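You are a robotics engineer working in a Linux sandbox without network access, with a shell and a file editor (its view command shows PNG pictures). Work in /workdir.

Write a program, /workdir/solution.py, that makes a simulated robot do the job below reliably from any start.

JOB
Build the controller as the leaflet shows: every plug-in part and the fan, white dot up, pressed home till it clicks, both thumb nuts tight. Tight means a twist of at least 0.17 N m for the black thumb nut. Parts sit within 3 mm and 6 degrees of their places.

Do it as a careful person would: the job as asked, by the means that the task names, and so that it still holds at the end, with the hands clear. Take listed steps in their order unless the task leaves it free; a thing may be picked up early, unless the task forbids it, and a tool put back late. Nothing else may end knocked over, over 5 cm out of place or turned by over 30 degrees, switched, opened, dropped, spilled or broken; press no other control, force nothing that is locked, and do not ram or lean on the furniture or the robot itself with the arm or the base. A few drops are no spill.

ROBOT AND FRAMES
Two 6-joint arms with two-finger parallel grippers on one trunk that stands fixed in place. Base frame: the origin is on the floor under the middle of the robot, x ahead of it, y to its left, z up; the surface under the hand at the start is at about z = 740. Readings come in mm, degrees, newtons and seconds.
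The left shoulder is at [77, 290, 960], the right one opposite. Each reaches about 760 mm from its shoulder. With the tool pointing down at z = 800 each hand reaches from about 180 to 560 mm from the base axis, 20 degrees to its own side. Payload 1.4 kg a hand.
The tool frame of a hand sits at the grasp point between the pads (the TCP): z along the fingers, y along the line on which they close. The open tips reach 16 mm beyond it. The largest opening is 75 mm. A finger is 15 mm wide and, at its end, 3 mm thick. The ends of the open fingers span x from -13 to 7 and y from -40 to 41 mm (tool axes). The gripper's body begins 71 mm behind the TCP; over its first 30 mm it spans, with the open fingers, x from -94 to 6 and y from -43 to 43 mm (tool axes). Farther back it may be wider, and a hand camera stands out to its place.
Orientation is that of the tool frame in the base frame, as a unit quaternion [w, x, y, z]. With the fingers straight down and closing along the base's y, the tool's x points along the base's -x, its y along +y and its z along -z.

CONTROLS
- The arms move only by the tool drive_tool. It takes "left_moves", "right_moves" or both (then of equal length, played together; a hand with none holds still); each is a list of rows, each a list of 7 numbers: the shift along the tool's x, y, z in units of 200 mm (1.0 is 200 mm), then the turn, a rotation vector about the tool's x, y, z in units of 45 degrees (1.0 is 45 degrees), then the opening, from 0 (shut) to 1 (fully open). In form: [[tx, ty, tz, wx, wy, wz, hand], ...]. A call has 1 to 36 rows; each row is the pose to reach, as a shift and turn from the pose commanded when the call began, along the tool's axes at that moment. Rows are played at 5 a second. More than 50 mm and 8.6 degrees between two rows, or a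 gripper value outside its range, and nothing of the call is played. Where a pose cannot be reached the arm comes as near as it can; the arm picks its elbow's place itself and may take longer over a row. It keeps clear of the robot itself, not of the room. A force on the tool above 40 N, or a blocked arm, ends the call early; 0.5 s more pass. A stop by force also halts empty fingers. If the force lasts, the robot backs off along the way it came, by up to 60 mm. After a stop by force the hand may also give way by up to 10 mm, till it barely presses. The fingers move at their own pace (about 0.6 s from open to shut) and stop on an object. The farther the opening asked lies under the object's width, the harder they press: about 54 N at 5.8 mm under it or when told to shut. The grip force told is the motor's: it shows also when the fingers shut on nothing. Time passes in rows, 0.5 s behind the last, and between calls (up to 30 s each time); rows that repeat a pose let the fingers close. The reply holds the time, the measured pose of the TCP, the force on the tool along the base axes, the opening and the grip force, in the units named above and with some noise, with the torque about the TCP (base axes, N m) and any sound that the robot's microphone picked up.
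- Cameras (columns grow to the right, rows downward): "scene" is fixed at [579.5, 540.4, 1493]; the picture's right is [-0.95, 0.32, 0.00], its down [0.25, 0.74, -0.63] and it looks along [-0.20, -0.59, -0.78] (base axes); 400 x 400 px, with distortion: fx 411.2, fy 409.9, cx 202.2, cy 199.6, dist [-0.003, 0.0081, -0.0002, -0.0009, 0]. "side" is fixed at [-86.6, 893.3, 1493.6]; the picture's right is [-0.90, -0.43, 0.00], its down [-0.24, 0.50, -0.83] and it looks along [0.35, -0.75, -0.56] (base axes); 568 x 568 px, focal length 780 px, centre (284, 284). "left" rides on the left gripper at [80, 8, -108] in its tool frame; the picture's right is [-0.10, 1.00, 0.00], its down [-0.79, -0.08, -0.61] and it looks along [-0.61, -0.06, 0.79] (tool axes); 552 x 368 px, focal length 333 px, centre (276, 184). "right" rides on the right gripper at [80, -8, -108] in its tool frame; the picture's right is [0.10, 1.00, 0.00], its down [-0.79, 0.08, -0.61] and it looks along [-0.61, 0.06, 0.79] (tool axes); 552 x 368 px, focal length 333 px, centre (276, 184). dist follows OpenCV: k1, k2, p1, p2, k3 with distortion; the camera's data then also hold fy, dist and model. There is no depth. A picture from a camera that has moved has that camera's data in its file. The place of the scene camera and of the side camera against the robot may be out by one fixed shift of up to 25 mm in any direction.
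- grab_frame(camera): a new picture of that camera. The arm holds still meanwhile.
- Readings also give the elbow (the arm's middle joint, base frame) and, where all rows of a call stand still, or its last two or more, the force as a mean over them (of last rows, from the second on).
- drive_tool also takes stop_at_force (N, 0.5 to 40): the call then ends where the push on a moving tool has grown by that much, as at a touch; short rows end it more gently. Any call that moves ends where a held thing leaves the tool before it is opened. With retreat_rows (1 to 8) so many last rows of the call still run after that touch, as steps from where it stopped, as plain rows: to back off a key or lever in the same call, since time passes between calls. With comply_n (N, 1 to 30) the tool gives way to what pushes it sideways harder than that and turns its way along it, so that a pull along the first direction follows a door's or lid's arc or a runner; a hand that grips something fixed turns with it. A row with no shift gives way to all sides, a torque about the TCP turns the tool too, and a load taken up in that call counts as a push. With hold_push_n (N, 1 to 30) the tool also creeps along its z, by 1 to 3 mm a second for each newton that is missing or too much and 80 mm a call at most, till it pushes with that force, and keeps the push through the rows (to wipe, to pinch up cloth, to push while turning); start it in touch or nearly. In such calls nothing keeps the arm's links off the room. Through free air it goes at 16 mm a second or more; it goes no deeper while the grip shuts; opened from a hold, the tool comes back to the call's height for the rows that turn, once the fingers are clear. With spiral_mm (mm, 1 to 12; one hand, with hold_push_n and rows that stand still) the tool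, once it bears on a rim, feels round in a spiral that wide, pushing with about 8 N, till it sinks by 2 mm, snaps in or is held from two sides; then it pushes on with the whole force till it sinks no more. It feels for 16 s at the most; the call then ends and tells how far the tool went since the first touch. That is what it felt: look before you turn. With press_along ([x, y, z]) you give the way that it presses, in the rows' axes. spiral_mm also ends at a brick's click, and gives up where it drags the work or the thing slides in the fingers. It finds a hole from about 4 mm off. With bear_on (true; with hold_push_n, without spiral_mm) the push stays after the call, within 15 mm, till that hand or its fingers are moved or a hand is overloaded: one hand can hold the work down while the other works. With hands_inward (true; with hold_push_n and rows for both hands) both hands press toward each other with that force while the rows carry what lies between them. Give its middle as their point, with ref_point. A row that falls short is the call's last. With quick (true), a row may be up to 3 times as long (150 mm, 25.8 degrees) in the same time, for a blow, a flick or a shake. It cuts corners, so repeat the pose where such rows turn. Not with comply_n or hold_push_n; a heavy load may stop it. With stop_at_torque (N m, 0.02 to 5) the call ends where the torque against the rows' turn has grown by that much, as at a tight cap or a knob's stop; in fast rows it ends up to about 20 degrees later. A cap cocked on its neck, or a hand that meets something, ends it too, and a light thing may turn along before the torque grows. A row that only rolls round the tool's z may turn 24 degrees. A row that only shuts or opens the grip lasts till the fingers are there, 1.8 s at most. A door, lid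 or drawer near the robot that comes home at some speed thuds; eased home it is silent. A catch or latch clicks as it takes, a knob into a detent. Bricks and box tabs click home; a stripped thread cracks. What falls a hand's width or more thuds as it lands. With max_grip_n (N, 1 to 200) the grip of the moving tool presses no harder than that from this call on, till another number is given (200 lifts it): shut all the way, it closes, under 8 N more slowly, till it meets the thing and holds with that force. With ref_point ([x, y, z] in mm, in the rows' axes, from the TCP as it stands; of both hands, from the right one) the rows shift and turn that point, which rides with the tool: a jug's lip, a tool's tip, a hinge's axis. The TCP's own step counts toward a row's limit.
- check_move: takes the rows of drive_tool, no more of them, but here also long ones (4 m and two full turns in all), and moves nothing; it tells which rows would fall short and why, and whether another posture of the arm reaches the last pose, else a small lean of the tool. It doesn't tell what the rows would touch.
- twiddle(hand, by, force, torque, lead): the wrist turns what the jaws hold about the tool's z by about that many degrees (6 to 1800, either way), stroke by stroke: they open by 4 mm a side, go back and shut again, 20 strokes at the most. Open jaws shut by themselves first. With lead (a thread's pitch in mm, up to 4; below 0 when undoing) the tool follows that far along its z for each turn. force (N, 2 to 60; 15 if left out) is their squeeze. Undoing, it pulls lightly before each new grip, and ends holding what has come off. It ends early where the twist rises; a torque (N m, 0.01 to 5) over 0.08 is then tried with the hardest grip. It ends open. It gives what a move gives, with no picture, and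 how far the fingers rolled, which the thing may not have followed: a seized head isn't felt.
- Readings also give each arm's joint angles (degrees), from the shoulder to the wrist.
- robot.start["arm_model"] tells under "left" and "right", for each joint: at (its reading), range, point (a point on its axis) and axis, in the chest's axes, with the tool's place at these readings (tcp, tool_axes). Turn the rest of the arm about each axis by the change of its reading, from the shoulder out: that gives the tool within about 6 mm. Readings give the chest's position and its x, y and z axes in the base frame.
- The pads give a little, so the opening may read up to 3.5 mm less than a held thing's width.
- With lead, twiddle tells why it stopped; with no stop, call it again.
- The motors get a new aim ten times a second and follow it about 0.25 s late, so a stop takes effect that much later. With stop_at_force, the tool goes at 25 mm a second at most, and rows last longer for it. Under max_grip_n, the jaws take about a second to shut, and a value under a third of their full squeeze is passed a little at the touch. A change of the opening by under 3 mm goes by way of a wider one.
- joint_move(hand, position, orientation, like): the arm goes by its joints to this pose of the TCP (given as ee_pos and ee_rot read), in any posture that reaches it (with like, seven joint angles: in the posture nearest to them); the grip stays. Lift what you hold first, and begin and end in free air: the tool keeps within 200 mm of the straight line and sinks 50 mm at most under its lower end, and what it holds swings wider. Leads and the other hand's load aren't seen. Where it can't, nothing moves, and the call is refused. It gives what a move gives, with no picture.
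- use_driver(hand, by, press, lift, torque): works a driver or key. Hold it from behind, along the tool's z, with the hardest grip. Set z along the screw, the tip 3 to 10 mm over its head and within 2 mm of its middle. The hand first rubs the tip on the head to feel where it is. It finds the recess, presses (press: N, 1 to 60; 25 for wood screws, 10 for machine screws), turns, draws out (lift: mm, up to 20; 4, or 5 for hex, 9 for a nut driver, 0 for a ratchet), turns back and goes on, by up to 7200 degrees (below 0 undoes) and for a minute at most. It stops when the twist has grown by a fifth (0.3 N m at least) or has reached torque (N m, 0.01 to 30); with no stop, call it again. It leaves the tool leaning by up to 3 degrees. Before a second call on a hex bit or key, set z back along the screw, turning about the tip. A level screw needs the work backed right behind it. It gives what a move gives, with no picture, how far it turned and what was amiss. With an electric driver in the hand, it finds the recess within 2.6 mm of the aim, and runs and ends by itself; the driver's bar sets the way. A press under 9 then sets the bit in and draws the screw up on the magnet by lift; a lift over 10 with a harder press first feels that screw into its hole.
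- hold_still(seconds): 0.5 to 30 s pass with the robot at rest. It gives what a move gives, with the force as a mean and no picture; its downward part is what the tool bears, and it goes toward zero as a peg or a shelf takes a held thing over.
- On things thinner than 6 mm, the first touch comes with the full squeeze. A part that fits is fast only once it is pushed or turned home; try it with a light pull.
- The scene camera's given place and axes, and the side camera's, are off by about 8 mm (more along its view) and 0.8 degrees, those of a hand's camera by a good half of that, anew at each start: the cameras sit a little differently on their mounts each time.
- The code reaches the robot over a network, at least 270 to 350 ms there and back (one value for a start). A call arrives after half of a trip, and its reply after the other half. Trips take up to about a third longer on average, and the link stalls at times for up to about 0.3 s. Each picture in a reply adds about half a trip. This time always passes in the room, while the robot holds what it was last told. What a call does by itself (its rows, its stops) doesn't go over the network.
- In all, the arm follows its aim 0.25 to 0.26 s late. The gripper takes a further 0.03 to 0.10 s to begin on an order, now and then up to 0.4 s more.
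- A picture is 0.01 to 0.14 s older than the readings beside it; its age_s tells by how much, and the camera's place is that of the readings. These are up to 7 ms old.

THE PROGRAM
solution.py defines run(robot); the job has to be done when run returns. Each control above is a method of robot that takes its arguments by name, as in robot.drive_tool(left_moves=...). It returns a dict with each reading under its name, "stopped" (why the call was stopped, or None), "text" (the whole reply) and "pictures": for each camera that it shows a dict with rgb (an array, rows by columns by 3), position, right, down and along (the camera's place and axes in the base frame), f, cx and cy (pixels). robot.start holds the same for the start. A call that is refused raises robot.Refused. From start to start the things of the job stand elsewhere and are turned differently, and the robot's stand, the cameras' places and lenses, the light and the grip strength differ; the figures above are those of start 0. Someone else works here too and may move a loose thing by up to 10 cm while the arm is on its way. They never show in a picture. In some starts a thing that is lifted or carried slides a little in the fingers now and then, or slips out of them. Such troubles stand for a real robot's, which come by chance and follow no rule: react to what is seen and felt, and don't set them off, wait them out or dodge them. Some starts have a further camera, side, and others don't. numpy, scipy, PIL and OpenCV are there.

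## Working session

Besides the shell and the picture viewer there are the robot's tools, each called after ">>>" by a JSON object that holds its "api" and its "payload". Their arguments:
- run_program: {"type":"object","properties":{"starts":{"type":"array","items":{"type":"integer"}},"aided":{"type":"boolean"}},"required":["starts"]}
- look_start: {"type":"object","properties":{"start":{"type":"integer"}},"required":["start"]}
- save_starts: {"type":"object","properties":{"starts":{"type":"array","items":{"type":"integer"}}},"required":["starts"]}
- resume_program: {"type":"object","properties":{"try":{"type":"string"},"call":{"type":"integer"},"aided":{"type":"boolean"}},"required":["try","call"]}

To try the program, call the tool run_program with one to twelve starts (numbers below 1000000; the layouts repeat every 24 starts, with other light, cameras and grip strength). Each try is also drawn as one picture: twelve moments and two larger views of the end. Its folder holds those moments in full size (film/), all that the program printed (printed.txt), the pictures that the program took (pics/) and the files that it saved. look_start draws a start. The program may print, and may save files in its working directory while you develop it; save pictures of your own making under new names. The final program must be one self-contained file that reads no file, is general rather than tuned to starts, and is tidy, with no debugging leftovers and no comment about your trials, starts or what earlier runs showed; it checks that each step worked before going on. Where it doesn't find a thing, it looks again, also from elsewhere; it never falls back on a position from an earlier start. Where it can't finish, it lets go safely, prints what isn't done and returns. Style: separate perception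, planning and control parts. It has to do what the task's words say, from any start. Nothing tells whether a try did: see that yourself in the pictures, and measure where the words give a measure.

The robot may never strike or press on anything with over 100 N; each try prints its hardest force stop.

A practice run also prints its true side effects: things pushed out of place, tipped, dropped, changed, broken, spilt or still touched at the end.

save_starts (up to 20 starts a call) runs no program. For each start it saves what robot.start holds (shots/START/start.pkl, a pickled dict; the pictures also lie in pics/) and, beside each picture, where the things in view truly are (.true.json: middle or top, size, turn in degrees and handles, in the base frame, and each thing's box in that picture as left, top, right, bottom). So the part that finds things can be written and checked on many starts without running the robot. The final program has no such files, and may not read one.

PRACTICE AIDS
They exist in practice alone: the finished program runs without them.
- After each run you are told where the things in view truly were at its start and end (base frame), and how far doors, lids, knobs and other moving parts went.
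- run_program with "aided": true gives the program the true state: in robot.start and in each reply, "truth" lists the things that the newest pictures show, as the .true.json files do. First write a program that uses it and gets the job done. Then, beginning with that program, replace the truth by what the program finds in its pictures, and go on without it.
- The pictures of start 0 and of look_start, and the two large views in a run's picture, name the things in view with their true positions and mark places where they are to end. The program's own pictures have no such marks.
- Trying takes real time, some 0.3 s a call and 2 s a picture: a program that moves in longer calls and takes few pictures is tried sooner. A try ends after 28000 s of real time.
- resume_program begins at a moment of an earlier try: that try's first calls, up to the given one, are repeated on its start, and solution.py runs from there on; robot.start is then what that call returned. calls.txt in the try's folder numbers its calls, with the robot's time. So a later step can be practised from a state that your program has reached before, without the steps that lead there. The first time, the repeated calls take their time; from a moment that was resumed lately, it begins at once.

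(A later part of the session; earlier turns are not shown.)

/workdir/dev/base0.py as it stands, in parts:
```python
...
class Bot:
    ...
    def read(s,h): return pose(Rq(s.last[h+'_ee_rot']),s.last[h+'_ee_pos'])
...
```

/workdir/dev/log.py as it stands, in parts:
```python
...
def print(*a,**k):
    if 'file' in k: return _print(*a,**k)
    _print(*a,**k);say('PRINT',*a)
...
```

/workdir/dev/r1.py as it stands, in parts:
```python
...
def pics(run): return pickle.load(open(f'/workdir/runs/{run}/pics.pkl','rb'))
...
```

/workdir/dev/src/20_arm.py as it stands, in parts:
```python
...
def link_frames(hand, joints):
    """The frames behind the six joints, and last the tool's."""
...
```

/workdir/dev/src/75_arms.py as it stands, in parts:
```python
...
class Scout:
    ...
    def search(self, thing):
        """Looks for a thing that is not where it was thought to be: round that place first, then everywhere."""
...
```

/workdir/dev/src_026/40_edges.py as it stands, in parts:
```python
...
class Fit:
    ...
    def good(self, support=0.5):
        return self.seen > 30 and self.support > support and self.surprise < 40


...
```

```bash
cd /workdir/dev; cat > u14.py <<'E'
from r1 import *
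bad=[];good=[]
for run in sorted(glob.glob('/workdir/runs/02[2468]_start*')):
    L=open(run+'/log.txt').read().splitlines();P=pics(os.path.basename(run));last=None;seen=set()
    for l in L:
        m=re.search(r'look#(\d+)',l)
        if m: last=int(m[1])
        if "robot's body" in l and last not in seen and last is not None:
            seen.add(last);r=P[last];F=link_frames(r['hand'],r['joints']);print(run[-11:],last,r['hand'],'tcp',F[-1][:3,3].round(),'wrist',F[4][:3,3].round(),'w2',F[3][:3,3].round(),'elb',F[2][:3,3].round(),'cam',r['camera'][:3,3].round(),re.search(r'short by [\d.]*',l)[0])
    for k,r in enumerate(P):
        F=link_frames(r['hand'],r['joints'])
        if k not in seen: good.append(np.r_[F[3][:3,3],F[4][:3,3],r['camera'][:3,3]])
G=np.array(good);print(G[np.argsort(G[:,0])[:8]].round());print(G[np.argsort(G[:,6])[:8]].round())
E
timeout 300 python3 u14.py; ls ../runs/028_start80/film
```

```text
022_start50 31 left tcp [634. 114. 810.] wrist [589. 114. 976.] w2 [ 555.  125. 1041.] elb [ 317.  209. 1036.] cam [503. 116. 861.] short by 23.0
022_start50 32 left tcp [310.  -1. 804.] wrist [232.  31. 954.] w2 [ 206.   70. 1011.] elb [ 121.  204. 1207.] cam [190.  73. 822.] short by 8.0
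022_start50 42 left tcp [635. 103. 799.] wrist [570.  97. 959.] w2 [ 531.  113. 1020.] elb [ 301.  204. 1070.] cam [499. 100. 837.] short by 32.0
022_start50 43 left tcp [308. -12. 826.] wrist [253. -55. 983.] w2 [ 255.  -59. 1057.] elb [ 147.  140. 1168.] cam [180. -85. 859.] short by 9.0
022_start51 75 left tcp [229. 276. 821.] wrist [297. 290. 978.] w2 [ 319.  289. 1049.] elb [ 132.  297. 1219.] cam [206. 198. 921.] short by 1.0
022_start51 76 left tcp [209. 279. 827.] wrist [262. 288. 991.] w2 [ 266.  287. 1065.] elb [  71.  299. 1224.] cam [133. 263. 934.] short by 16.0
022_start51 77 left tcp [210. 279. 828.] wrist [263. 288. 991.] w2 [ 268.  287. 1065.] elb [  72.  299. 1224.] cam [134. 263. 935.] short by 11.0
022_start51 78 left tcp [210. 279. 828.] wrist [263. 288. 991.] w2 [ 268.  287. 1065.] elb [  72.  299. 1224.] cam [135. 263. 935.] short by 9.0
022_start57 60 left tcp [702. 234. 788.] wrist [613. 237. 935.] w2 [561. 243. 987.] elb [ 322.  270. 1062.] cam [569. 224. 811.] short by 3.0
022_start57 61 left tcp [327.  37. 817.] wrist [236.  17. 961.] w2 [ 222.   38. 1030.] elb [ 125.  195. 1203.] cam [183.  10. 832.] short by 25.0
022_start57 62 left tcp [327.  37. 817.] wrist [236.  17. 961.] w2 [ 222.   39. 1030.] elb [ 125.  195. 1203.] cam [183.  10. 832.] short by 26.0
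022_start57 75 left tcp [706. 232. 789.] wrist [617. 238. 936.] w2 [565. 244. 987.] elb [ 324.  271. 1057.] cam [574. 227. 812.] short by 6.0
022_start57 76 left tcp [327.  34. 814.] wrist [238.  13. 959.] w2 [ 225.   34. 1029.] elb [ 128.  191. 1201.] cam [183.   7. 831.] short by 12.0
022_start57 77 left tcp [327.  34. 814.] wrist [238.  13. 959.] w2 [ 225.   34. 1029.] elb [ 128.  191. 1201.] cam [183.   7. 832.] short by 13.0
022_start57 78 left tcp [327.  34. 814.] wrist [238.  13. 959.] w2 [ 225.   34. 1029.] elb [ 128.  191. 1201.] cam [183.   7. 831.] short by 11.0
022_start59 66 left tcp [243. 412. 816.] wrist [256. 405. 988.] w2 [ 258.  406. 1062.] elb [  87.  315. 1224.] cam [214. 497. 909.] short by 4.0
022_start59 67 left tcp [201. 378. 845.] wrist [ 237.  417. 1009.] w2 [ 239.  418. 1083.] elb [  65.  303. 1224.] cam [136. 365. 947.] short by 4.0
024_start69 105 right tcp [ 272. -268.  819.] wrist [ 285. -314.  984.] w2 [ 282. -314. 1058.] elb [  92. -302. 1224.] cam [ 213. -205.  920.] short by 3.0
024_start69 106 right tcp [ 226. -267.  852.] wrist [ 262. -284. 1020.] w2 [ 258. -284. 1094.] elb [  41. -302. 1221.] cam [ 137. -266.  954.] short by 7.0
024_start69 114 right tcp [ 269. -261.  818.] wrist [ 286. -233.  987.] w2 [ 283. -234. 1061.] elb [  97. -289. 1223.] cam [ 228. -338.  923.] short by 2.0
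024_start69 115 right tcp [ 229. -268.  855.] wrist [ 266. -267. 1023.] w2 [ 263. -267. 1097.] elb [  46. -302. 1222.] cam [ 147. -303.  959.] short by 7.0
026_start74 22 left tcp [313. 195. 790.] wrist [233. 139. 931.] w2 [ 218.  152. 1002.] elb [ 121.  243. 1216.] cam [202. 121. 802.] short by 7.0
026_start76 65 left tcp [315.  87. 786.] wrist [222.  28. 918.] w2 [223.  27. 992.] elb [ 140.  165. 1186.] cam [198.  19. 777.] short by 4.0
026_start76 66 left tcp [315.  93. 794.] wrist [231.  30. 931.] w2 [ 232.   29. 1005.] elb [ 140.  174. 1190.] cam [195.  31. 793.] short by 5.0
028_start80 15 left tcp [325.  27. 796.] wrist [225.  19. 936.] w2 [ 207.   50. 1001.] elb [ 128.  185. 1198.] cam [183.  27. 802.] short by 19.0
[[ 206.  100. 1141.  214.  121. 1070.  325.   65. 1025.]
 [ 206.   54.  978.  230.   14.  921.  204.   14.  782.]
 [ 206.  106. 1048.  213.  126.  977.  305.   29.  919.]
 [ 211.  172.  988.  224.  161.  916.  351.  227.  930.]
 [ 211. -174. 1038.  211. -174.  964.  219. -295.  907.]
 [ 218.   70. 1058.  223.   83.  985.  278.  -38.  927.]
 [ 220. -118.  992.  235. -157.  930.  246. -150.  789.]
 [ 222.  -72.  993.  244. -122.  944.  240.  -95.  808.]]
[[ 268.  287. 1065.  263.  288.  991.  135.  263.  935.]
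 [ 284. -233. 1206.  278. -235. 1132.  139. -235. 1087.]
 [ 283.  235. 1207.  278.  236. 1133.  139.  230. 1093.]
 [ 284.  240. 1207.  279.  241. 1133.  140.  234. 1094.]
 [ 284. -234. 1206.  279. -236. 1132.  140. -229. 1084.]
 [ 284.  239. 1207.  279.  240. 1134.  140.  234. 1094.]
 [ 283.  234. 1205.  278.  236. 1131.  141.  233. 1089.]
 [ 284.  234. 1206.  278.  236. 1133.  141.  233. 1093.]]
00_0s.png
01_24s.png
02_69s.png
03_107s.png
04_140s.png
05_174s.png
06_219s.png
07_274s.png
08_344s.png
09_474s.png
10_589s.png
11_722s.png
```

View /workdir/runs/028_start80/film.png

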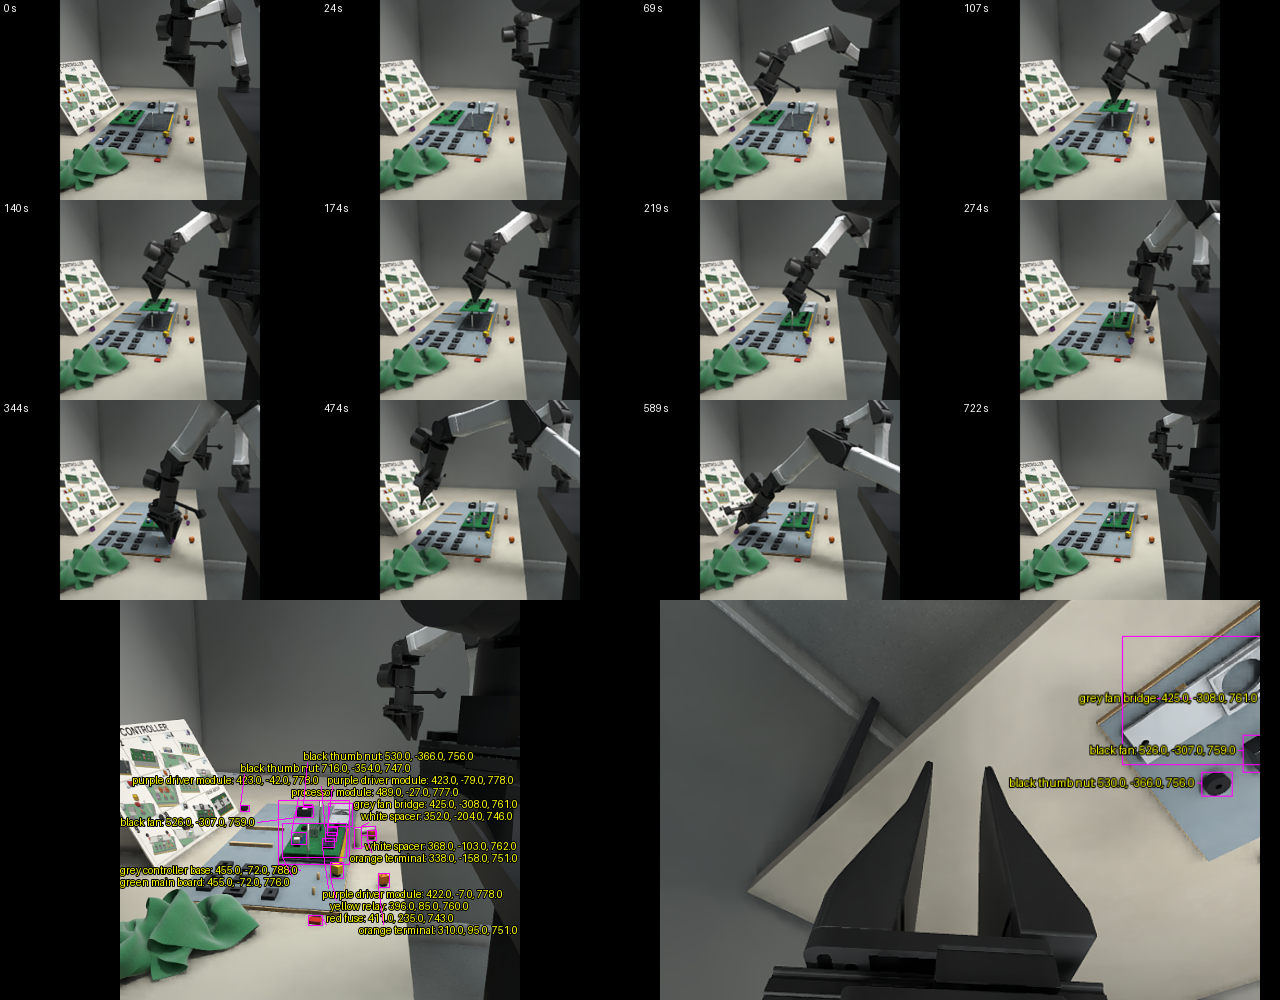

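```bash
cd /workdir/dev; wc -l src/*; ls /workdir/runs | tail -20
```

```text
    12 src/00_head.py
   228 src/10_geometry.py
   101 src/20_arm.py
   128 src/30_shapes.py
   240 src/40_edges.py
   189 src/45_search.py
   211 src/50_world.py
   211 src/55_finder.py
   381 src/60_planning.py
   133 src/70_control.py
   423 src/75_arms.py
    97 src/80_job.py
  2354 total
024_start67
024_start68
024_start69
024_start70
024_start71
025_start0
026_start72
026_start73
026_start74
026_start75
026_start76
026_start77
026_start78
026_start79
026_start80
026_start81
026_start82
026_start83
027_start67
028_start80
```

```bash
cd /workdir/dev; cat src/00_head* src/10_geometry* src/20_arm*
```

```text
"""Builds the sorter controller as its leaflet shows.

Layout of this file: geometry, the arms' kinematics, shapes of the things, perception, planning, control, the job.
Lengths are in mm and angles in degrees; a pose is a 4 x 4 matrix.
"""
import functools
import itertools
import re

import cv2
import numpy as np

# ======================================================================================================================
# Geometry
# ======================================================================================================================

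RAD = np.pi / 180
UP = np.array([0.0, 0.0, 1.0])


def rot(vector):
    return cv2.Rodrigues(np.asarray(vector, float) * RAD)[0]


def rx(angle):
    return rot([angle, 0, 0])


def ry(angle):
    return rot([0, angle, 0])


def rz(angle):
    return rot([0, 0, angle])


def rotvec(R):
    v = np.array([R[2, 1] - R[1, 2], R[0, 2] - R[2, 0], R[1, 0] - R[0, 1]]) / 2
    s, c = np.linalg.norm(v), (np.trace(R) - 1) / 2
    if s < 1e-4:
        return v / RAD if c > 0 else cv2.Rodrigues(np.ascontiguousarray(R))[0].ravel() / RAD
    return v * (np.arctan2(s, c) / s / RAD)


def pose(R=None, p=(0, 0, 0)):
    T = np.eye(4)
    T[:3, 3] = p
    if R is not None:
        T[:3, :3] = R
    return T


def shift(x=0.0, y=0.0, z=0.0):
    return pose(None, (x, y, z))


def about(R, point):
    """A rotation about a point."""
    return pose(R, point - R @ point)


def flat(x, y, z, yaw):
    return pose(rz(yaw), (x, y, z))


def inv(T):
    return pose(T[:3, :3].T, -T[:3, :3].T @ T[:3, 3])


def apply(T, points):
    return np.asarray(points, float) @ T[:3, :3].T + T[:3, 3]


def apply_each(poses, points):
    """The points as each of a stack of poses carries them."""
    return points @ poses[:, :3, :3].transpose(0, 2, 1) + poses[:, None, :3, 3]


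def twist(T):
    """Shift and rotation vector of a pose, as six numbers."""
    return np.r_[T[:3, 3], rotvec(T[:3, :3])]


def untwist(x):
    return pose(rot(x[3:]), x[:3])


def skew(v):
    return np.array([[0, -v[2], v[1]], [v[2], 0, -v[0]], [-v[1], v[0], 0]])


def adjoint(T):
    """Carries a small twist from the frame T into the frame in which T is given."""
    A = np.zeros((6, 6))
    A[:3, :3] = A[3:, 3:] = T[:3, :3]
    A[:3, 3:] = skew(T[:3, 3]) @ T[:3, :3] * RAD
    return A


def spread(*sigmas, frame=None):
    """The covariance of a twist with these standard deviations; `frame` is the rotation into the axes they refer to."""
    R = np.kron(np.eye(2), np.eye(3) if frame is None else frame[:3, :3])
    return R.T @ np.diag(np.square(sigmas, dtype=float)) @ R


def unit(v):
    v = np.asarray(v, float)
    return v / np.maximum(np.linalg.norm(v, axis=-1, keepdims=True), 1e-12)


def wrap(angle, period=360.0):
    return (angle + period / 2) % period - period / 2


def yaw_of(T):
    return np.arctan2(T[1, 0], T[0, 0]) / RAD


def angle_between(a, b):
    return np.arccos(np.clip(unit(a) @ unit(b), -1, 1)) / RAD


def turn_onto(a, b):
    """The shortest rotation that takes direction a to direction b."""
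    axis = np.cross(a, b)
    if np.linalg.norm(axis) < 1e-9:
        axis = np.cross(a, [0.3, 0.5, 0.8])
    return rot(unit(axis) * angle_between(a, b))


def blend(A, B, share):
    return pose(A[:3, :3] @ rot(share * rotvec(A[:3, :3].T @ B[:3, :3])), A[:3, 3] + share * (B[:3, 3] - A[:3, 3]))


def steps_to(A, B, length, angle):
    """Poses on the straight way from A to B, no farther apart than that."""
    way = twist(inv(A) @ B)
    count = int(max(np.linalg.norm(way[:3]) / length, np.linalg.norm(way[3:]) / angle)) + 1
    return [blend(A, B, k / count) for k in range(1, count)] + [B]


def from_quaternion(q):
    w, x, y, z = unit(q)
    return np.eye(3) + 2 * w * skew([x, y, z]) + 2 * skew([x, y, z]) @ skew([x, y, z])


class Solid:
    """A convex solid spanned by two matching rings of corners."""

    def __init__(self, ring_a, ring_b, stuff):
        n = len(ring_a)
        self.stuff = stuff
        self.corners = np.array([*ring_a, *ring_b], float)
        faces = [list(range(n)), list(range(n, 2 * n))] + [[i, (i + 1) % n, n + (i + 1) % n, n + i] for i in range(n)]
        middle = self.corners.mean(0)
        self.planes = []
        for face in faces:
            ring = self.corners[face]
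            normal = unit(np.cross(ring, np.roll(ring, -1, 0)).sum(0))
            normal *= np.sign(normal @ (ring.mean(0) - middle))
            self.planes.append([*normal, (ring @ normal).max()])
        self.edges = []
        for i in range(n):
            j = (i + 1) % n
            self.edges += [(i, j, 0, 2 + i), (n + i, n + j, 1, 2 + i), (j, n + j, 2 + i, 2 + j)]


def prism(outline, z0, z1, stuff):
    return Solid([(x, y, z0) for x, y in outline], [(x, y, z1) for x, y in outline], stuff)


def box(x, y, length, width, z0, z1, stuff):
    return prism([(x + i * length / 2, y + j * width / 2) for i, j in ((1, 1), (-1, 1), (-1, -1), (1, -1))], z0, z1, stuff)


def rod(x, y, diameter, z0, z1, stuff, sides=16, turn=0.0):
    angles = np.arange(sides) * 2 * np.pi / sides + turn * RAD
    return prism(np.c_[x + diameter / 2 * np.cos(angles), y + diameter / 2 * np.sin(angles)], z0, z1, stuff)


def walls(x, y, length, width, thickness, z0, z1, stuff, funnel=0.0):
    """Four walls round an opening; their tops slope inward by the depth of the funnel."""
    section = ((0, z0), (thickness, z0), (thickness, z1 - funnel), (0, z1))
    solids = []
    for s in (1, -1):
        solids.append(Solid(*[[(x + e * length / 2, y + s * (width / 2 - d), z) for d, z in section] for e in (1, -1)], stuff))
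        solids.append(Solid(*[[(x + s * (length / 2 - d), y + e * width / 2, z) for d, z in section] for e in (1, -1)], stuff))
    return solids


class Shape:
    """A rigid thing made of convex solids."""

    def __init__(self, solids):
        self.solids = solids
        self.stuff = np.array([s.stuff for s in solids] + [OTHER])
        self.corners = np.vstack([s.corners for s in solids])
        self.planes = np.vstack([s.planes for s in solids])
        self.first_plane = np.cumsum([0] + [len(s.planes) for s in solids])[:-1]
        self.first_corner = np.cumsum([0] + [len(s.corners) for s in solids])[:-1]
        self.edges = np.vstack([np.array(s.edges) + [c, c, p, p] for s, c, p in zip(solids, self.first_corner, self.first_plane)])
        self.edge_owner = np.concatenate([np.full(len(s.edges), k) for k, s in enumerate(solids)])
        self.low, self.high = self.corners.min(0), self.corners.max(0)
        self.middle = (self.low + self.high) / 2
        self.radius = np.linalg.norm(self.high - self.middle)

    def points(self):
        """Points along all edges, a few millimetres apart."""
        a, b = self.corners[self.edges[:, 0]], self.corners[self.edges[:, 1]]
        step = np.clip(self.radius / 30, 2.5, 6)
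        points = np.vstack([self.corners] + [np.linspace(p, q, int(np.linalg.norm(q - p) / step) + 2) for p, q in zip(a, b)])
        return points[np.unique(np.round(points / step), axis=0, return_index=True)[1]]

    def cast(self, origin, rays):
        """For each ray from the origin: the solid that it hits first (-1 for none), and at which multiple of the ray."""
        slope = (self.planes[:, :3] @ rays.T).astype(np.float32)
        slope[np.abs(slope) < 1e-9] = 1e-9
        t = (self.planes[:, 3] - self.planes[:, :3] @ origin).astype(np.float32)[:, None] / slope
        enter = np.maximum.reduceat(np.where(slope < 0, t, -np.inf), self.first_plane)
        leave = np.minimum.reduceat(np.where(slope > 0, t, np.inf), self.first_plane)
        enter[(enter > leave) | (enter < 0)] = np.inf
        depth = enter.min(0)
        return np.where(np.isfinite(depth), enter.argmin(0), -1), depth

    def distance(self, points):
        """A lower bound of each point's distance from the shape; below zero inside."""
        planes, listed = self.planes.astype(np.float32), points.reshape(-1, 3).astype(np.float32)
        least = np.full(len(listed), np.inf, np.float32)
        for some in np.split(planes, self.first_plane[1:]):
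            np.minimum(least, (some[:, :3] @ listed.T - some[:, 3:]).max(0), out=least)
        return least.reshape(points.shape[:-1])


def resting(shape, R, x, y, ground):
    """The pose of a shape that is turned by R, with its middle over (x, y) and its lowest corner on the ground."""
    middle = R @ shape.middle
    return pose(R, (x - middle[0], y - middle[1], ground - (shape.corners @ R[2]).min()))


# ======================================================================================================================
# The arms' kinematics
# ======================================================================================================================

HANDS = ('left', 'right')
SIDE = {'left': 1, 'right': -1}
DOWN = np.diag([-1.0, 1.0, -1.0])
SHOULDER = {hand: np.array([60, 300 * SIDE[hand], 960.0]) for hand in HANDS}
SQUARE_POSTURE = np.array([0, 0, 90, 90, 90, 0.0])
JOINT_LOW = np.array([-100, -70, 27, -84, 12, -113.0])
JOINT_HIGH = np.array([110, 110, 160, 84, 168, 113.0])
WRIST_IN_TOOL = np.array([-44.0, 0.0, -166.3])
UPPER_ARM, FOREARM, WRIST_LINK = 264.0, np.array([245.0, 0.0, 60.0]), 74.0
FULL_OPENING = 75.0
# Newtons for each mm by which the tool trails its aim, and by which the arm bends beyond what its readings show.
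JOINT_STIFFNESS, ARM_STIFFNESS = 2.3, 3.1


def joint_axes(hand):
    s = SIDE[hand]
    return np.array([[0, 0, -s], [0, 1, 0], [0, 1, 0], [0, 1, 0], [s, 0, 0], [0, 0, s]], float)


def link_frames(hand, joints):
    """The frames behind the six joints, and last the tool's."""
    offsets = (SHOULDER[hand], [20, 0, 0], [0, 0, UPPER_ARM], FOREARM, [0, 0, -WRIST_LINK], [0, 0, 0])
    T, frames = np.eye(4), []
    for axis, offset, angle in zip(joint_axes(hand), offsets, joints - SQUARE_POSTURE):
        T = T @ pose(rot(axis * angle), offset)
        frames.append(T)
    return frames + [T @ pose(DOWN, -DOWN @ WRIST_IN_TOOL)]


def tool_pose(hand, joints):
    return link_frames(hand, joints)[-1]


def joints_for(hand, T):
    """The joint angles (elbow up) that put the tool at a pose, or at each of a stack; the arm is straight if it is too far."""
    s, M = SIDE[hand], T[..., :3, :3] @ DOWN
    wrist = T[..., :3, 3] + T[..., :3, :3] @ WRIST_IN_TOOL - SHOULDER[hand]
    heading = np.arctan2(wrist[..., 1], wrist[..., 0])
    cos, sin = np.cos(heading)[..., None], np.sin(heading)[..., None]
    ahead, across = cos * M[..., 0, :] + sin * M[..., 1, :], cos * M[..., 1, :] - sin * M[..., 0, :]
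    pitch = np.arctan2(ahead[..., 2], M[..., 2, 2])
    swing, roll = np.arcsin(np.clip(-across[..., 2], -1, 1)), np.arctan2(across[..., 0], across[..., 1])
    out = np.hypot(wrist[..., 0], wrist[..., 1]) - 20 + WRIST_LINK * np.sin(pitch)
    rise = wrist[..., 2] + WRIST_LINK * np.cos(pitch)
    span, forearm = np.hypot(out, rise), np.linalg.norm(FOREARM)
    shoulder = np.arctan2(out, rise) - np.arccos(np.clip((UPPER_ARM ** 2 + span ** 2 - forearm ** 2) / (2 * UPPER_ARM * span), -1, 1))
    elbow = np.arccos(np.clip((span ** 2 - UPPER_ARM ** 2 - forearm ** 2) / (2 * UPPER_ARM * forearm), -1, 1))
    elbow = elbow - np.arctan2(FOREARM[0], FOREARM[2])
    return SQUARE_POSTURE + np.stack([-s * heading, shoulder, elbow, pitch - shoulder - elbow, s * swing, s * roll], -1) / RAD


def strain(joints):
    """Near 0 for an easy posture, about 1 at a joint's limit, infinite beyond it."""
    room = np.minimum(joints - JOINT_LOW, JOINT_HIGH - joints)
    return np.where(room.min(-1) >= 0, np.exp(-np.maximum(room, 0) / [10, 10, 14, 7, 10, 8]).sum(-1), np.inf)


def camera_mount(hand):
    """The hand camera's nominal pose in the tool frame."""
    along = unit([-0.6095, -0.0595 * SIDE[hand], 0.7905])
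    right = unit([-along[1] / along[0], 1, 0])
    return pose(np.array([right, np.cross(along, right), along]).T, [79.7, 7.8 * SIDE[hand], -107.8])


class ArmModel:
    """Tells where a hand truly is at given joint readings.

    Its errors: six lasting joint offsets, six that pass with the posture, a twist of the shoulder and one of the hand."""

    SIGMAS = np.array([2.0] * 6 + [0.2] * 6 + [2, 2, 2, 0.4, 0.4, 0.4] + [1.2, 1.2, 1.2, 0.3, 0.3, 0.3])
    PASSING = slice(6, 12)

    def __init__(self, hand):
        self.hand = hand
        self.errors = np.zeros(len(self.SIGMAS))
        self.eye = camera_mount(hand)

    def terms(self):
        lasting, passing, shoulder, wrist = self.errors.reshape(4, 6)
        return shift(*SHOULDER[self.hand]) @ untwist(shoulder) @ shift(*-SHOULDER[self.hand]), lasting + passing, untwist(wrist)

    def true_pose(self, joints):
        stand, offsets, wrist = self.terms()
        return stand @ tool_pose(self.hand, joints + offsets) @ wrist

    def joints_for(self, T):
        stand, offsets, wrist = self.terms()
        joints = joints_for(self.hand, inv(stand) @ T @ inv(wrist))
        return np.where(joints[..., 2:3] > 14, joints - offsets, 0.0)

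    def jacobian(self, joints):
        """The tool's twist, in its own frame, for a change of each error."""
        *frames, tool = link_frames(self.hand, joints + self.terms()[1])
        turns = np.array([adjoint(inv(tool) @ frame)[:, 3:] @ axis for frame, axis in zip(frames, joint_axes(self.hand))]).T
        return np.hstack([turns, turns, adjoint(inv(tool) @ shift(*SHOULDER[self.hand])), np.eye(6)])
```

```bash
cd /workdir/dev; cat src/60_planning*
```

```text
# ======================================================================================================================
# Planning
# ======================================================================================================================

HOVER = 40.0
FINGER_PLAY = 4.0
# Hands on their way keep above this, for things that may have been put down unseen.
LOW_AIR = Shape([box(500, 0, 700, 1200, TABLE_TOP, TABLE_TOP + 30, OTHER)])


class Step:
    """A thing is to sit at `seat` in its parent's frame. It meets the posts or its socket when it is `rim` above that.

    If it seems to be more than `play` too high, it has caught on something, such as the shoulder of a post."""

    def __init__(self, name, parent, seat, play=4.0):
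        self.kind, self.parent, self.seat, self.play = KINDS[name], parent, shift(*seat), play
        self.on_posts, self.screwed = parent == 'base' and name != 'fan', name == 'nut'
        self.rim = POST_TOP - seat[2] - self.kind.shape.low[2] if self.on_posts else SOCKET_HEIGHT - 1

    def goal(self, world):
        return world.frame(self.parent) @ self.seat

    def is_met(self, world, thing):
        """Whether the thing is seen in its place. The more often it has been put there, the more the pictures may be off."""
        off, corners = inv(self.goal(world)) @ thing.pose, thing.shape.corners
        rise = np.abs(apply(off, corners) - corners)[:, 2].max()
        return np.linalg.norm(off[:2, 3]) < 2.8 and rise < self.play + 0.5 * max(len(thing.failures) - 1, 0)


BOARD_LEVEL = STANDOFF + BOARD_THICKNESS
BRIDGE_LEVEL = BOARD_LEVEL + SPACER_LENGTH + BRIDGE_THICKNESS
LEAFLET = [Step('board', 'base', (0, 0, BOARD_LEVEL)),
           *[Step(name, 'board', (x, y, 1)) for name, x, y in SOCKETS],
           *[Step('spacer', 'base', (x, y, BOARD_LEVEL)) for x, y in POSTS],
           Step('bridge', 'base', (0, POSTS[0][1], BRIDGE_LEVEL), play=2.2),
           *[Step('nut', 'base', (x, y, BRIDGE_LEVEL)) for x, y in POSTS],
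           Step('fan', 'base', (0, POSTS[0][1], BRIDGE_LEVEL + 1))]


def clearance(shape, poses, obstacles, enough=15.0):
    """How far a shape at each of the poses stays from the table and the obstacles, as far as that is under `enough`."""
    corners, backward = apply_each(poses, shape.corners), np.linalg.inv(poses)
    least = np.minimum(corners[..., 2].min(1) - TABLE_TOP, enough)
    for other, T in obstacles:
        near = shape.distance(apply_each(backward, apply(T, [other.middle])))[:, 0] < other.radius + enough
        near &= least > -5
        if near.any():
            points = apply(T, other.points)
            least[near] = np.minimum(least[near], other.distance(apply(inv(T), corners[near])).min(1))
            for solid, own in zip(shape.solids, np.split(corners[near], shape.first_corner[1:], 1)):
                inside = ((points > own.min((0, 1)) - enough) & (points < own.max((0, 1)) + enough)).all(1)
                if inside.any():
                    planes = (np.array(solid.planes) * [1, 1, 1, -1] @ backward[near]).astype(np.float32)
                    gaps = planes[..., :3] @ points[inside].T.astype(np.float32) + planes[..., 3:]
                    least[near] = np.minimum(least[near], gaps.max(1).min(1))
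    return least


def raised(tools, height):
    """Tool poses drawn back upward, in the plane of the fingers."""
    closing = tools[..., :3, 1]
    above = tools.copy()
    above[..., :3, 3] += unit(UP - closing * closing[..., 2:]) * height
    return above


def tools_round(target, point, pitches, rolls):
    """Tool poses of all headings and many leans that bring a point of the tool to the target."""
    turns = [rz(yaw) @ rx(roll) @ ry(pitch) @ DOWN for yaw in range(-180, 180, 20) for pitch in pitches for roll in rolls]
    return np.array([pose(R, target - R @ point) for R in turns])


class Grasps:
    """The ways to pinch a kind of thing: the tool's `poses` in the thing's frame, the `widths`, and how poor each is.

    Grasps with the same rotation form a group, for which its leader stands in rough reckonings."""

    def __init__(self, kind):
        found = []
        for axes, x, y, length, width, bottom, top in kind.holds:
            middle, size = np.array([x, y, (bottom + top) / 2]), np.array([length, width, top - bottom])
            for axis, sign in itertools.product(axes, (1, -1) if len(kind.symmetries) == 1 else (1,)):
                found += [(T, width, flaw + 0.7 * (axis == kind.weak_axis))
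                          for T, width, flaw in self.round_block(kind.shape, middle, size, sign * np.eye(3)['xy'.index(axis)])]
        self.poses, self.widths, self.flaws = (np.array(column) for column in zip(*sorted(found, key=lambda grasp: grasp[2])))
        rotations = np.round(self.poses[:, :3, :3].reshape(-1, 9) * 100).astype(int)
        _, self.leaders, self.groups = np.unique(rotations, axis=0, return_index=True, return_inverse=True)

    @staticmethod
    def round_block(shape, middle, size, closing):
        width, face_size = abs(closing @ size), size * (1 - np.abs(closing))
        cells = (np.arange(24) + 0.5) / 24 - 0.5
        face = middle + np.array([[u, u, v] for u in cells for v in cells]) * face_size
        cell_area = face_size[:2].sum() * face_size[2] / len(face)
        poses, flaws = [], []
        for pitch in range(-180, 180, 5):
            R = np.array([np.cross(closing, -UP), closing, -UP]).T @ ry(pitch)
            x, _, z = (face @ R).T
            for depth, aside in itertools.product((4.5, 7, 10, 14), (0, -3, 3)):
                behind = z.min() + depth - z
                across = x - x[behind > 0].mean() - aside
                padded = (behind > 1) & (across < 5.5) & (across > -3.5 - 0.85 * behind)
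                if padded.sum() * cell_area > 7:
                    poses.append(pose(R, R @ [x[behind > 0].mean() + aside, middle @ closing, z.min() + depth - 16]))
                    lever = np.linalg.norm((face[padded].mean(0) - middle)[:2])
                    flaws.append(3 / np.sqrt(padded.sum() * cell_area / 4) + 0.015 * lever ** 2 + 0.01 * aside ** 2)
        fingers = hand_shape(width + 0.6)

        def free(tools):
            return np.minimum(fingers.distance(apply_each(np.linalg.inv(tools), shape.points)).min(1),
                              shape.distance(apply_each(tools, fingers.corners)).min(1)) > 0.2

        flaws = flaws + 0.4 * ~free(np.array(poses) @ shift(z=3))
        return [(T, width, flaw) for T, flaw, ok in zip(poses, flaws, free(np.array(poses))) if ok]


grasps_of = functools.lru_cache(None)(Grasps)


@functools.lru_cache(64)
def above_ground(kind, up):
    """Which grasps, under each symmetry, come from above when `up` (in the thing's frame) points upward."""
    grasps, up = grasps_of(kind), np.array(up)
    ups = np.einsum('j,sgjk->sgk', up, (kind.symmetries[:, None] @ grasps.poses)[..., :3, :])
    lowest = (ups[..., :3] @ hand_shape(16).corners.T).min(-1) + ups[..., 3] - (kind.shape.corners @ up).min()
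    return (ups[..., 2] < -0.4) & (np.abs(ups[..., 1]) < 0.75), lowest > 0.5


class Stop:
    """A pose at which a thing is taken up or set down, with the cost of doing so by each hand with each grasp.

    The costs are rough until it is checked. If the thing truly lies `askew` to the pose, the fingers need more `play`."""

    def __init__(self, world, thing, T, rise=HOVER, askew=0.0):
        self.world, self.thing, self.pose, self.rise, self.checked = world, thing, T, rise, False
        self.grasps, self.askew, self.play = grasps_of(thing.kind), askew, FINGER_PLAY + round(askew / 8)
        self.upright = T[2, 2] > (0 if thing.kind.large else 0.997) and not askew
        self.usable, clear = above_ground(thing.kind, tuple(T[2, :3].round(3)))
        rough = self.posture_costs(self.tools(self.grasps.leaders))[..., self.grasps.groups.ravel()]
        self.costs = np.where(self.usable & clear, rough, np.inf)

    def tools(self, which=slice(None)):
        return (self.pose @ self.thing.kind.symmetries)[:, None] @ self.grasps.poses[which]

    def posture_costs(self, tools):
        strains = [np.maximum(strain(arm.joints_for(tools)), strain(arm.joints_for(raised(tools, self.rise)))) for arm in self.world.arms.values()]
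        return (1.5 * np.array(strains) + 2 * (1 + tools[..., 2, 2])).astype(np.float32)

    def check(self):
        """Reckons each grasp, with the cost of coming close to the things around, and of being like one that has failed."""
        tools, obstacles = self.tools(), self.world.obstacles([self.thing])
        self.costs[:], self.checked = np.inf, True
        self.costs[:, self.usable] = self.posture_costs(tools[self.usable])
        for width in np.unique(self.grasps.widths):
            which = np.isfinite(self.costs).any(0) & (self.grasps.widths == width)
            if which.any():
                room = clearance(hand_shape(width, self.play), tools[which], obstacles, 8)
                self.costs[:, which] += np.where(room > -2.5, 3 * np.exp(-room / 1.5), np.inf)
        for hand, tool in self.thing.failures:
            alike = (tools[..., :3, :3] * tool[:3, :3]).sum((-1, -2)) > 1 + 2 * np.cos(20 * RAD)
            self.costs[HANDS.index(hand)] += 1.5 * (alike & (np.linalg.norm(tools[..., :3, 3] - tool[:3, 3], axis=-1) < 30))
        return self

    def best(self):
        return self.costs.min(1) + self.askew / 6

    def turn(self, k, grasp):
        """The thing's own symmetry under which this hand has this grasp best."""
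        return self.thing.kind.symmetries[self.costs[k, :, grasp].argmin()]


class Transfer:
    """One carry: the tool takes the thing at thing.pose @ approach and brings it to target @ leave @ grasp.

    `take` and `leave` are the thing's own symmetries under which the grasp is meant. `risk` is the cost of taking it."""

    def __init__(self, start, end, k, grasp, final):
        self.thing, self.hand, self.final, self.target = start.thing, HANDS[k], final, end.pose
        self.grasp, self.width = start.grasps.poses[grasp], start.grasps.widths[grasp]
        self.opening, self.widest = self.width + 2 * start.play, self.width + (2 if final else 3.5) + start.askew / 4
        self.take, self.leave = start.turn(k, grasp), end.turn(k, grasp)
        self.approach = inv(self.thing.pose) @ start.pose @ self.take @ self.grasp
        self.risk = start.best()[k, grasp] + start.grasps.flaws[grasp]


class Planner:
    REGRASP_COST = 3.0

    def __init__(self, world):
        self.world = world

    def transfer(self, thing, step):
        """The first carry on the cheapest way to the step's goal, which may lead over free spots; None if there is no way.

        The last carry sets out from an upright thing, so that its tilt in the fingers is known."""
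        end = Stop(self.world, thing, step.goal(self.world), step.rim + 18).check()
        flaws, start = end.grasps.flaws.astype(np.float32), self.start(thing)
        finishing = end.best() + flaws + (self.screwing_costs(end) if step.screwed else 0)
        direct = start.best() + flaws + finishing + (0 if start.upright else np.inf)
        if direct.min() > self.REGRASP_COST + 2.5:
            askew = [] if thing.kind.large else list(itertools.product((0, 16, -16, 30, -30), repeat=2))[1:]
            starts = [start] + [self.start(thing, roll, yaw) for roll, yaw in askew]
            taking = np.array([start.best() for start in starts])
            cost, stop, k, grasp = self.detour(self.way_stations(thing), taking.min(0) + flaws, finishing, flaws)
            if cost < direct.min():
                return Transfer(starts[taking[:, k, grasp].argmin()], stop, k, grasp, False)
        return Transfer(start, end, *np.unravel_index(direct.argmin(), direct.shape), True) if np.isfinite(direct.min()) else None

    def start(self, thing, roll=0, yaw=0):
        """The thing as a hand takes it to lie that comes askew by these angles; the pads will turn it into line.

        One that rests roughly on a side is taken to lie flat on it, for setting it down anew would not make it flatter."""
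        frames = (thing.pose @ thing.kind.symmetries)[:, :3, :3]
        side = max([*frames[:, :, 0], *-frames[:, :, 0], *frames[:, :, 1], *-frames[:, :, 1], -frames[0, :, 2]], key=lambda normal: normal[2])
        R = rot(roll * unit(thing.middle * [1, 1, 0]) + yaw * UP) @ (turn_onto(side, UP) if angle_between(side, UP) < 20 else np.eye(3))
        return Stop(self.world, thing, about(R, thing.middle) @ thing.pose, askew=np.linalg.norm(rotvec(R))).check()

    @staticmethod
    def screwing_costs(end):
        """A nut is best held straight and by its middle, and by the hand that can turn it farthest."""
        poses, roll = end.grasps.poses, np.isfinite(end.costs).mean(1)
        lean = np.arccos(np.clip(-poses[:, 2, 2], -1, 1)) / RAD
        centred = np.linalg.norm(poses[:, :2, 3] + 11 * poses[:, :2, 2], axis=1) < 2
        return np.where(centred & (lean < 21) & (roll > 0.2), 12 * (0.63 - roll) + np.sqrt(lean) / 2, np.inf)

    def detour(self, stops, taking, finishing, flaws):
        """The cheapest way over one to four of the stops: its cost, and the stop, hand and grasp of its first carry."""
        costs = np.array([stop.best() for stop in stops], np.float32).reshape((-1,) + taking.shape)
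        as_last = np.array([0 if stop.upright else np.inf for stop in stops], np.float32)
        while stops:
            onward, rests = [finishing], []
            for penalty in (as_last, 0, 0, 0):
                rests.append((costs + (flaws + onward[-1])).min((1, 2)) + self.REGRASP_COST + penalty)
                onward.append((costs + rests[-1][:, None, None]).min(0))
            totals = [(taking + cost).min() for cost in onward[1:]]
            if not np.isfinite(min(totals)):
                break
            way, here = [], taking
            for level in range(int(np.argmin(totals)), -1, -1):
                k, grasp = np.unravel_index((here + onward[level + 1]).argmin(), here.shape)
                index = (costs[:, k, grasp] + rests[level]).argmin()
                way.append((index, k, grasp))
                here = costs[index] + flaws
            unchecked = {index for index, _, _ in way if not stops[index].checked}
            if not unchecked:
                return (min(totals), stops[way[0][0]], *way[0][1:])
            for index in unchecked:
                costs[index] = stops[index].check().best()
        return np.inf, None, None, None

    def way_stations(self, thing):
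        """Ways to set a thing down for a new grip: upright, and also on its side or its head if it lies so or worse."""
        kind = thing.kind
        yaws = np.arange(0, 360 / len(kind.symmetries), 30)
        turns = [rz(yaw) for yaw in yaws]
        if thing.pose[2, 2] < 0.7:
            sides = [rx(90)] if len(kind.symmetries) > 2 else [rx(90), rx(-90) if len(kind.symmetries) == 1 else ry(90)]
            turns += [rz(yaw) @ side for side in sides for yaw in range(0, 360, 45)]
        if thing.pose[2, 2] < -0.7:
            turns += [rz(yaw) @ rx(180) for yaw in yaws]
        return [Stop(self.world, thing, resting(thing.shape, R, *spot)) for spot in self.free_spots(thing) for R in turns]

    def free_spots(self, thing, count=8):
        """Spots (x, y, ground) in easy reach, some way apart, with room around them."""
        world, radius = self.world, thing.shape.radius
        grid = np.array(list(itertools.product(range(330, 570, 10), range(-400, 401, 10))))
        spots = np.c_[grid, world.ground(grid)]
        room = np.where(np.abs(world.inside_mat(spots)) > 0.8 * radius + 4, radius + 40, 0)
        for shape, T in world.obstacles([thing]) + world.rests:
            for solid in shape.solids:
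                corners = apply(T, solid.corners)
                if corners[:, 2].max() > TABLE_TOP + MAT_THICKNESS + 2:
                    outline = cv2.convexHull(corners[:, :2].astype(np.float32))
                    room = np.minimum(room, [-cv2.pointPolygonTest(outline, spot, True) for spot in grid.tolist()])
        far = np.sort([np.linalg.norm(grid - SHOULDER[hand][:2], axis=1) for hand in HANDS], 0)
        merit = np.where(room > radius + 8, room - 0.06 * np.maximum(far[1] - 480, 0) - 0.2 * np.maximum(far[0] - 450, 0), -np.inf)
        chosen = []
        while len(chosen) < count and np.isfinite(merit.max()):
            chosen.append(spots[merit.argmax()])
            merit[np.linalg.norm(spots - chosen[-1], axis=1) < 80] = -np.inf
        return chosen

    def viewpoint(self, target, distance, earlier, prefer):
        """A hand and tool pose that show the target above the fingertips, from another side than the `earlier` cameras."""
        obstacles, choices = self.world.obstacles(), []
        for hand, arm in self.world.arms.items():
            ray = arm.eye[:3, :3] @ unit([0, -0.27, 1])
            tools = tools_round(target, arm.eye[:3, 3] + distance * ray, range(-50, 31, 10), (-20, 0, 20))
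            sight = tools[:, :3, :3] @ ray
            cost = strain(arm.joints_for(tools)) + ((np.arccos(-sight[:, 2]) / RAD - 28) / 22) ** 2 + 0.5 * (hand != prefer)
            for camera in earlier:
                cost += 2 * np.exp(-(np.arccos(np.clip(sight @ unit(target - camera[:3, 3]), -1, 1)) / RAD / 28) ** 2)
            some = np.flatnonzero(np.isfinite(cost))
            if len(some):
                room = clearance(hand_shape(FULL_OPENING / 2, FULL_OPENING / 4), tools[some], obstacles + [(LOW_AIR, np.eye(4))], 25)
                line = target - sight[some, None] * np.arange(20, distance, 4)[:, None]
                hidden = np.min([shape.distance(apply(inv(T), line)).min(1) for shape, T in obstacles], 0) < 5
                choices += [(cost[k] + 1.5 * h + 3 * (r < 24), hand, tools[k]) for k, r, h in zip(some, room, hidden) if r > 12]
        if not choices and distance < 350:
            return self.viewpoint(target, distance + 40, earlier, prefer)
        return min(choices, key=lambda choice: choice[0])[1:] if choices else (None, None)

    def drag(self, thing):
        """For a small thing that is hard to take: a hand, its pose with the fingertips on the thing, and a move to a better place."""
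        world, obstacles, lying = self.world, self.world.obstacles([thing]), self.start(thing).pose
        corners, shares = apply(thing.pose, thing.shape.corners), np.linspace(0, 1, 5)[:, None]
        top = np.r_[corners[corners[:, 2] > corners[:, 2].max() - 2, :2].mean(0), corners[:, 2].max()]

        def cost_after(move):
            path = np.array([shift(*point + 3 * UP) for point in shares[1:] * move]) @ thing.pose
            if clearance(thing.shape, path, obstacles, 2).min() < 1 or world.ground((top + 1.4 * move)[:2]) < corners[:, 2].min() - 4:
                return np.inf
            stop = Stop(world, thing, shift(*move) @ lying).check()
            reach = min(np.linalg.norm(top + move - shoulder) for shoulder in SHOULDER.values())
            return min((stop.best() + stop.grasps.flaws).min(), 20) + abs(reach - 450) / 20

        moves = [length * rz(heading)[0] for heading in range(0, 360, 20) for length in (18, 28, 40)]
        gain, move = min(zip(map(cost_after, moves), moves), key=lambda entry: entry[0])
        tools, choices = tools_round(top, [1, 0, 16], range(-70, 21, 10), range(-60, 61, 10)), []
        tools[:, 2, 3] += top[2] - apply_each(tools, Shape(finger_solids(0)).corners)[..., 2].min(1)
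        for hand, arm in world.arms.items():
            ends = np.array([raised(tools, HOVER), tools, shift(*move) @ tools])
            cost = strain(arm.joints_for(ends)).max(0) + 2 * (1 + tools[:, 2, 2])
            some = np.flatnonzero(np.isfinite(cost))
            if len(some):
                room = np.min([clearance(hand_shape(0), end[some], obstacles, 8) for end in ends[1:]], 0)
                choices += [(cost[k] + 3 * np.exp(-r / 3), hand, tools[k]) for k, r in zip(some, room) if r > 1]
        return (*min(choices, key=lambda choice: choice[0])[1:], move) if choices and np.isfinite(gain) else None

    def suits(self, hand, thing, T, width, room=-3.5):
        """Whether the hand can bring the thing to T as it holds it now."""
        tools = (T @ inv(thing.grip))[None]
        clear = clearance(hand_shape(round(width), FINGER_PLAY), tools, self.world.obstacles(), 8)[0] > room
        return clear and np.isfinite(strain(self.world.arms[hand].joints_for(tools))[0])

    def landing(self, hand, thing, T, tool, width):
        """The pose nearest to T at which the hand can set the thing down as it holds it now; at worst it is turned like `tool`."""
        middle, ground = apply(T, thing.shape.middle), apply(T, thing.shape.corners)[:, 2].min()
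        poses = [resting(thing.shape, blend(T, tool @ thing.grip, share)[:3, :3], *middle[:2], ground) for share in np.linspace(0, 1, 5)]
        return next((P for P in poses if self.suits(hand, thing, P, width, -0.5)), poses[-1])

    def roll_range(self, hand, thing, T):
        """The widest span of turns about its axis through which the hand can take the thing at T: (lowest, highest)."""
        yaws = np.arange(-360, 360, 5.0)
        tools = np.array([T @ pose(rz(yaw)) @ inv(thing.grip) for yaw in yaws])
        usable = np.isfinite(strain(self.world.arms[hand].joints_for(tools)))
        usable &= clearance(hand_shape(25, FINGER_PLAY), tools, self.world.fixtures, 20) > 15
        spans = [span for span in np.split(np.arange(len(yaws)), np.flatnonzero(np.diff(usable)) + 1) if usable[span[0]]]
        span = max(spans, key=len, default=[0])
        return yaws[span[0]] + 5, yaws[span[-1]] - 5

    def route(self, hand, start, end, opening):
        """Postures from start to end, close enough together for the robot, that arch over whatever is in the way."""
        arm, load, obstacles = self.world.arms[hand], self.world.load_of(hand), self.world.obstacles() + [(LOW_AIR, np.eye(4))]
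        best = None
        for lean, fold in ((0, 0), (4, 0), (8, 0), (13, 0), (19, 4), (26, 10), (34, 20)):
            def posture(share):
                joints = start + share * (end - start)
                arch = np.sin(np.pi * share) ** 0.6 if 0 < share < 1 else 0.0
                joints = joints + arch * np.array([0, -lean, fold, lean - fold, 0, 0])
                return np.clip(joints, np.minimum(JOINT_LOW, np.minimum(start, end)), np.maximum(JOINT_HIGH, np.maximum(start, end)))
            fine = np.array([posture(share) for share in np.linspace(0, 1, 61)])
            tools = np.array([arm.true_pose(joints) for joints in fine])
            room = clearance(hand_shape(round(opening), 3), tools, obstacles, 25)
            if load:
                room = np.minimum(room, clearance(load.shape, tools @ load.grip, obstacles, 25))
            from_start, to_end = (np.linalg.norm(tools[:, :3, 3] - tools[k, :3, 3], axis=1) for k in (0, -1))
            wanted = np.minimum(22, np.minimum(room[0] - 2 + 0.2 * from_start, room[-1] - 2 + 0.2 * to_end))
            lack = (wanted - room).max()
            if best is None or lack < best[0]:
                best = lack, fine, tools
            if lack <= 0:
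                break
        _, fine, tools = best
        steps = [twist(inv(a) @ b) for a, b in zip(tools, tools[1:])]
        progress = np.cumsum([0] + [max(np.linalg.norm(s[:3]) / 38, np.linalg.norm(s[3:]) / 7.5, 1e-6) for s in steps])
        marks = np.linspace(0, progress[-1], int(progress[-1]) + 2)[1:]
        return np.array([np.interp(marks, progress, column) for column in fine.T]).T
```

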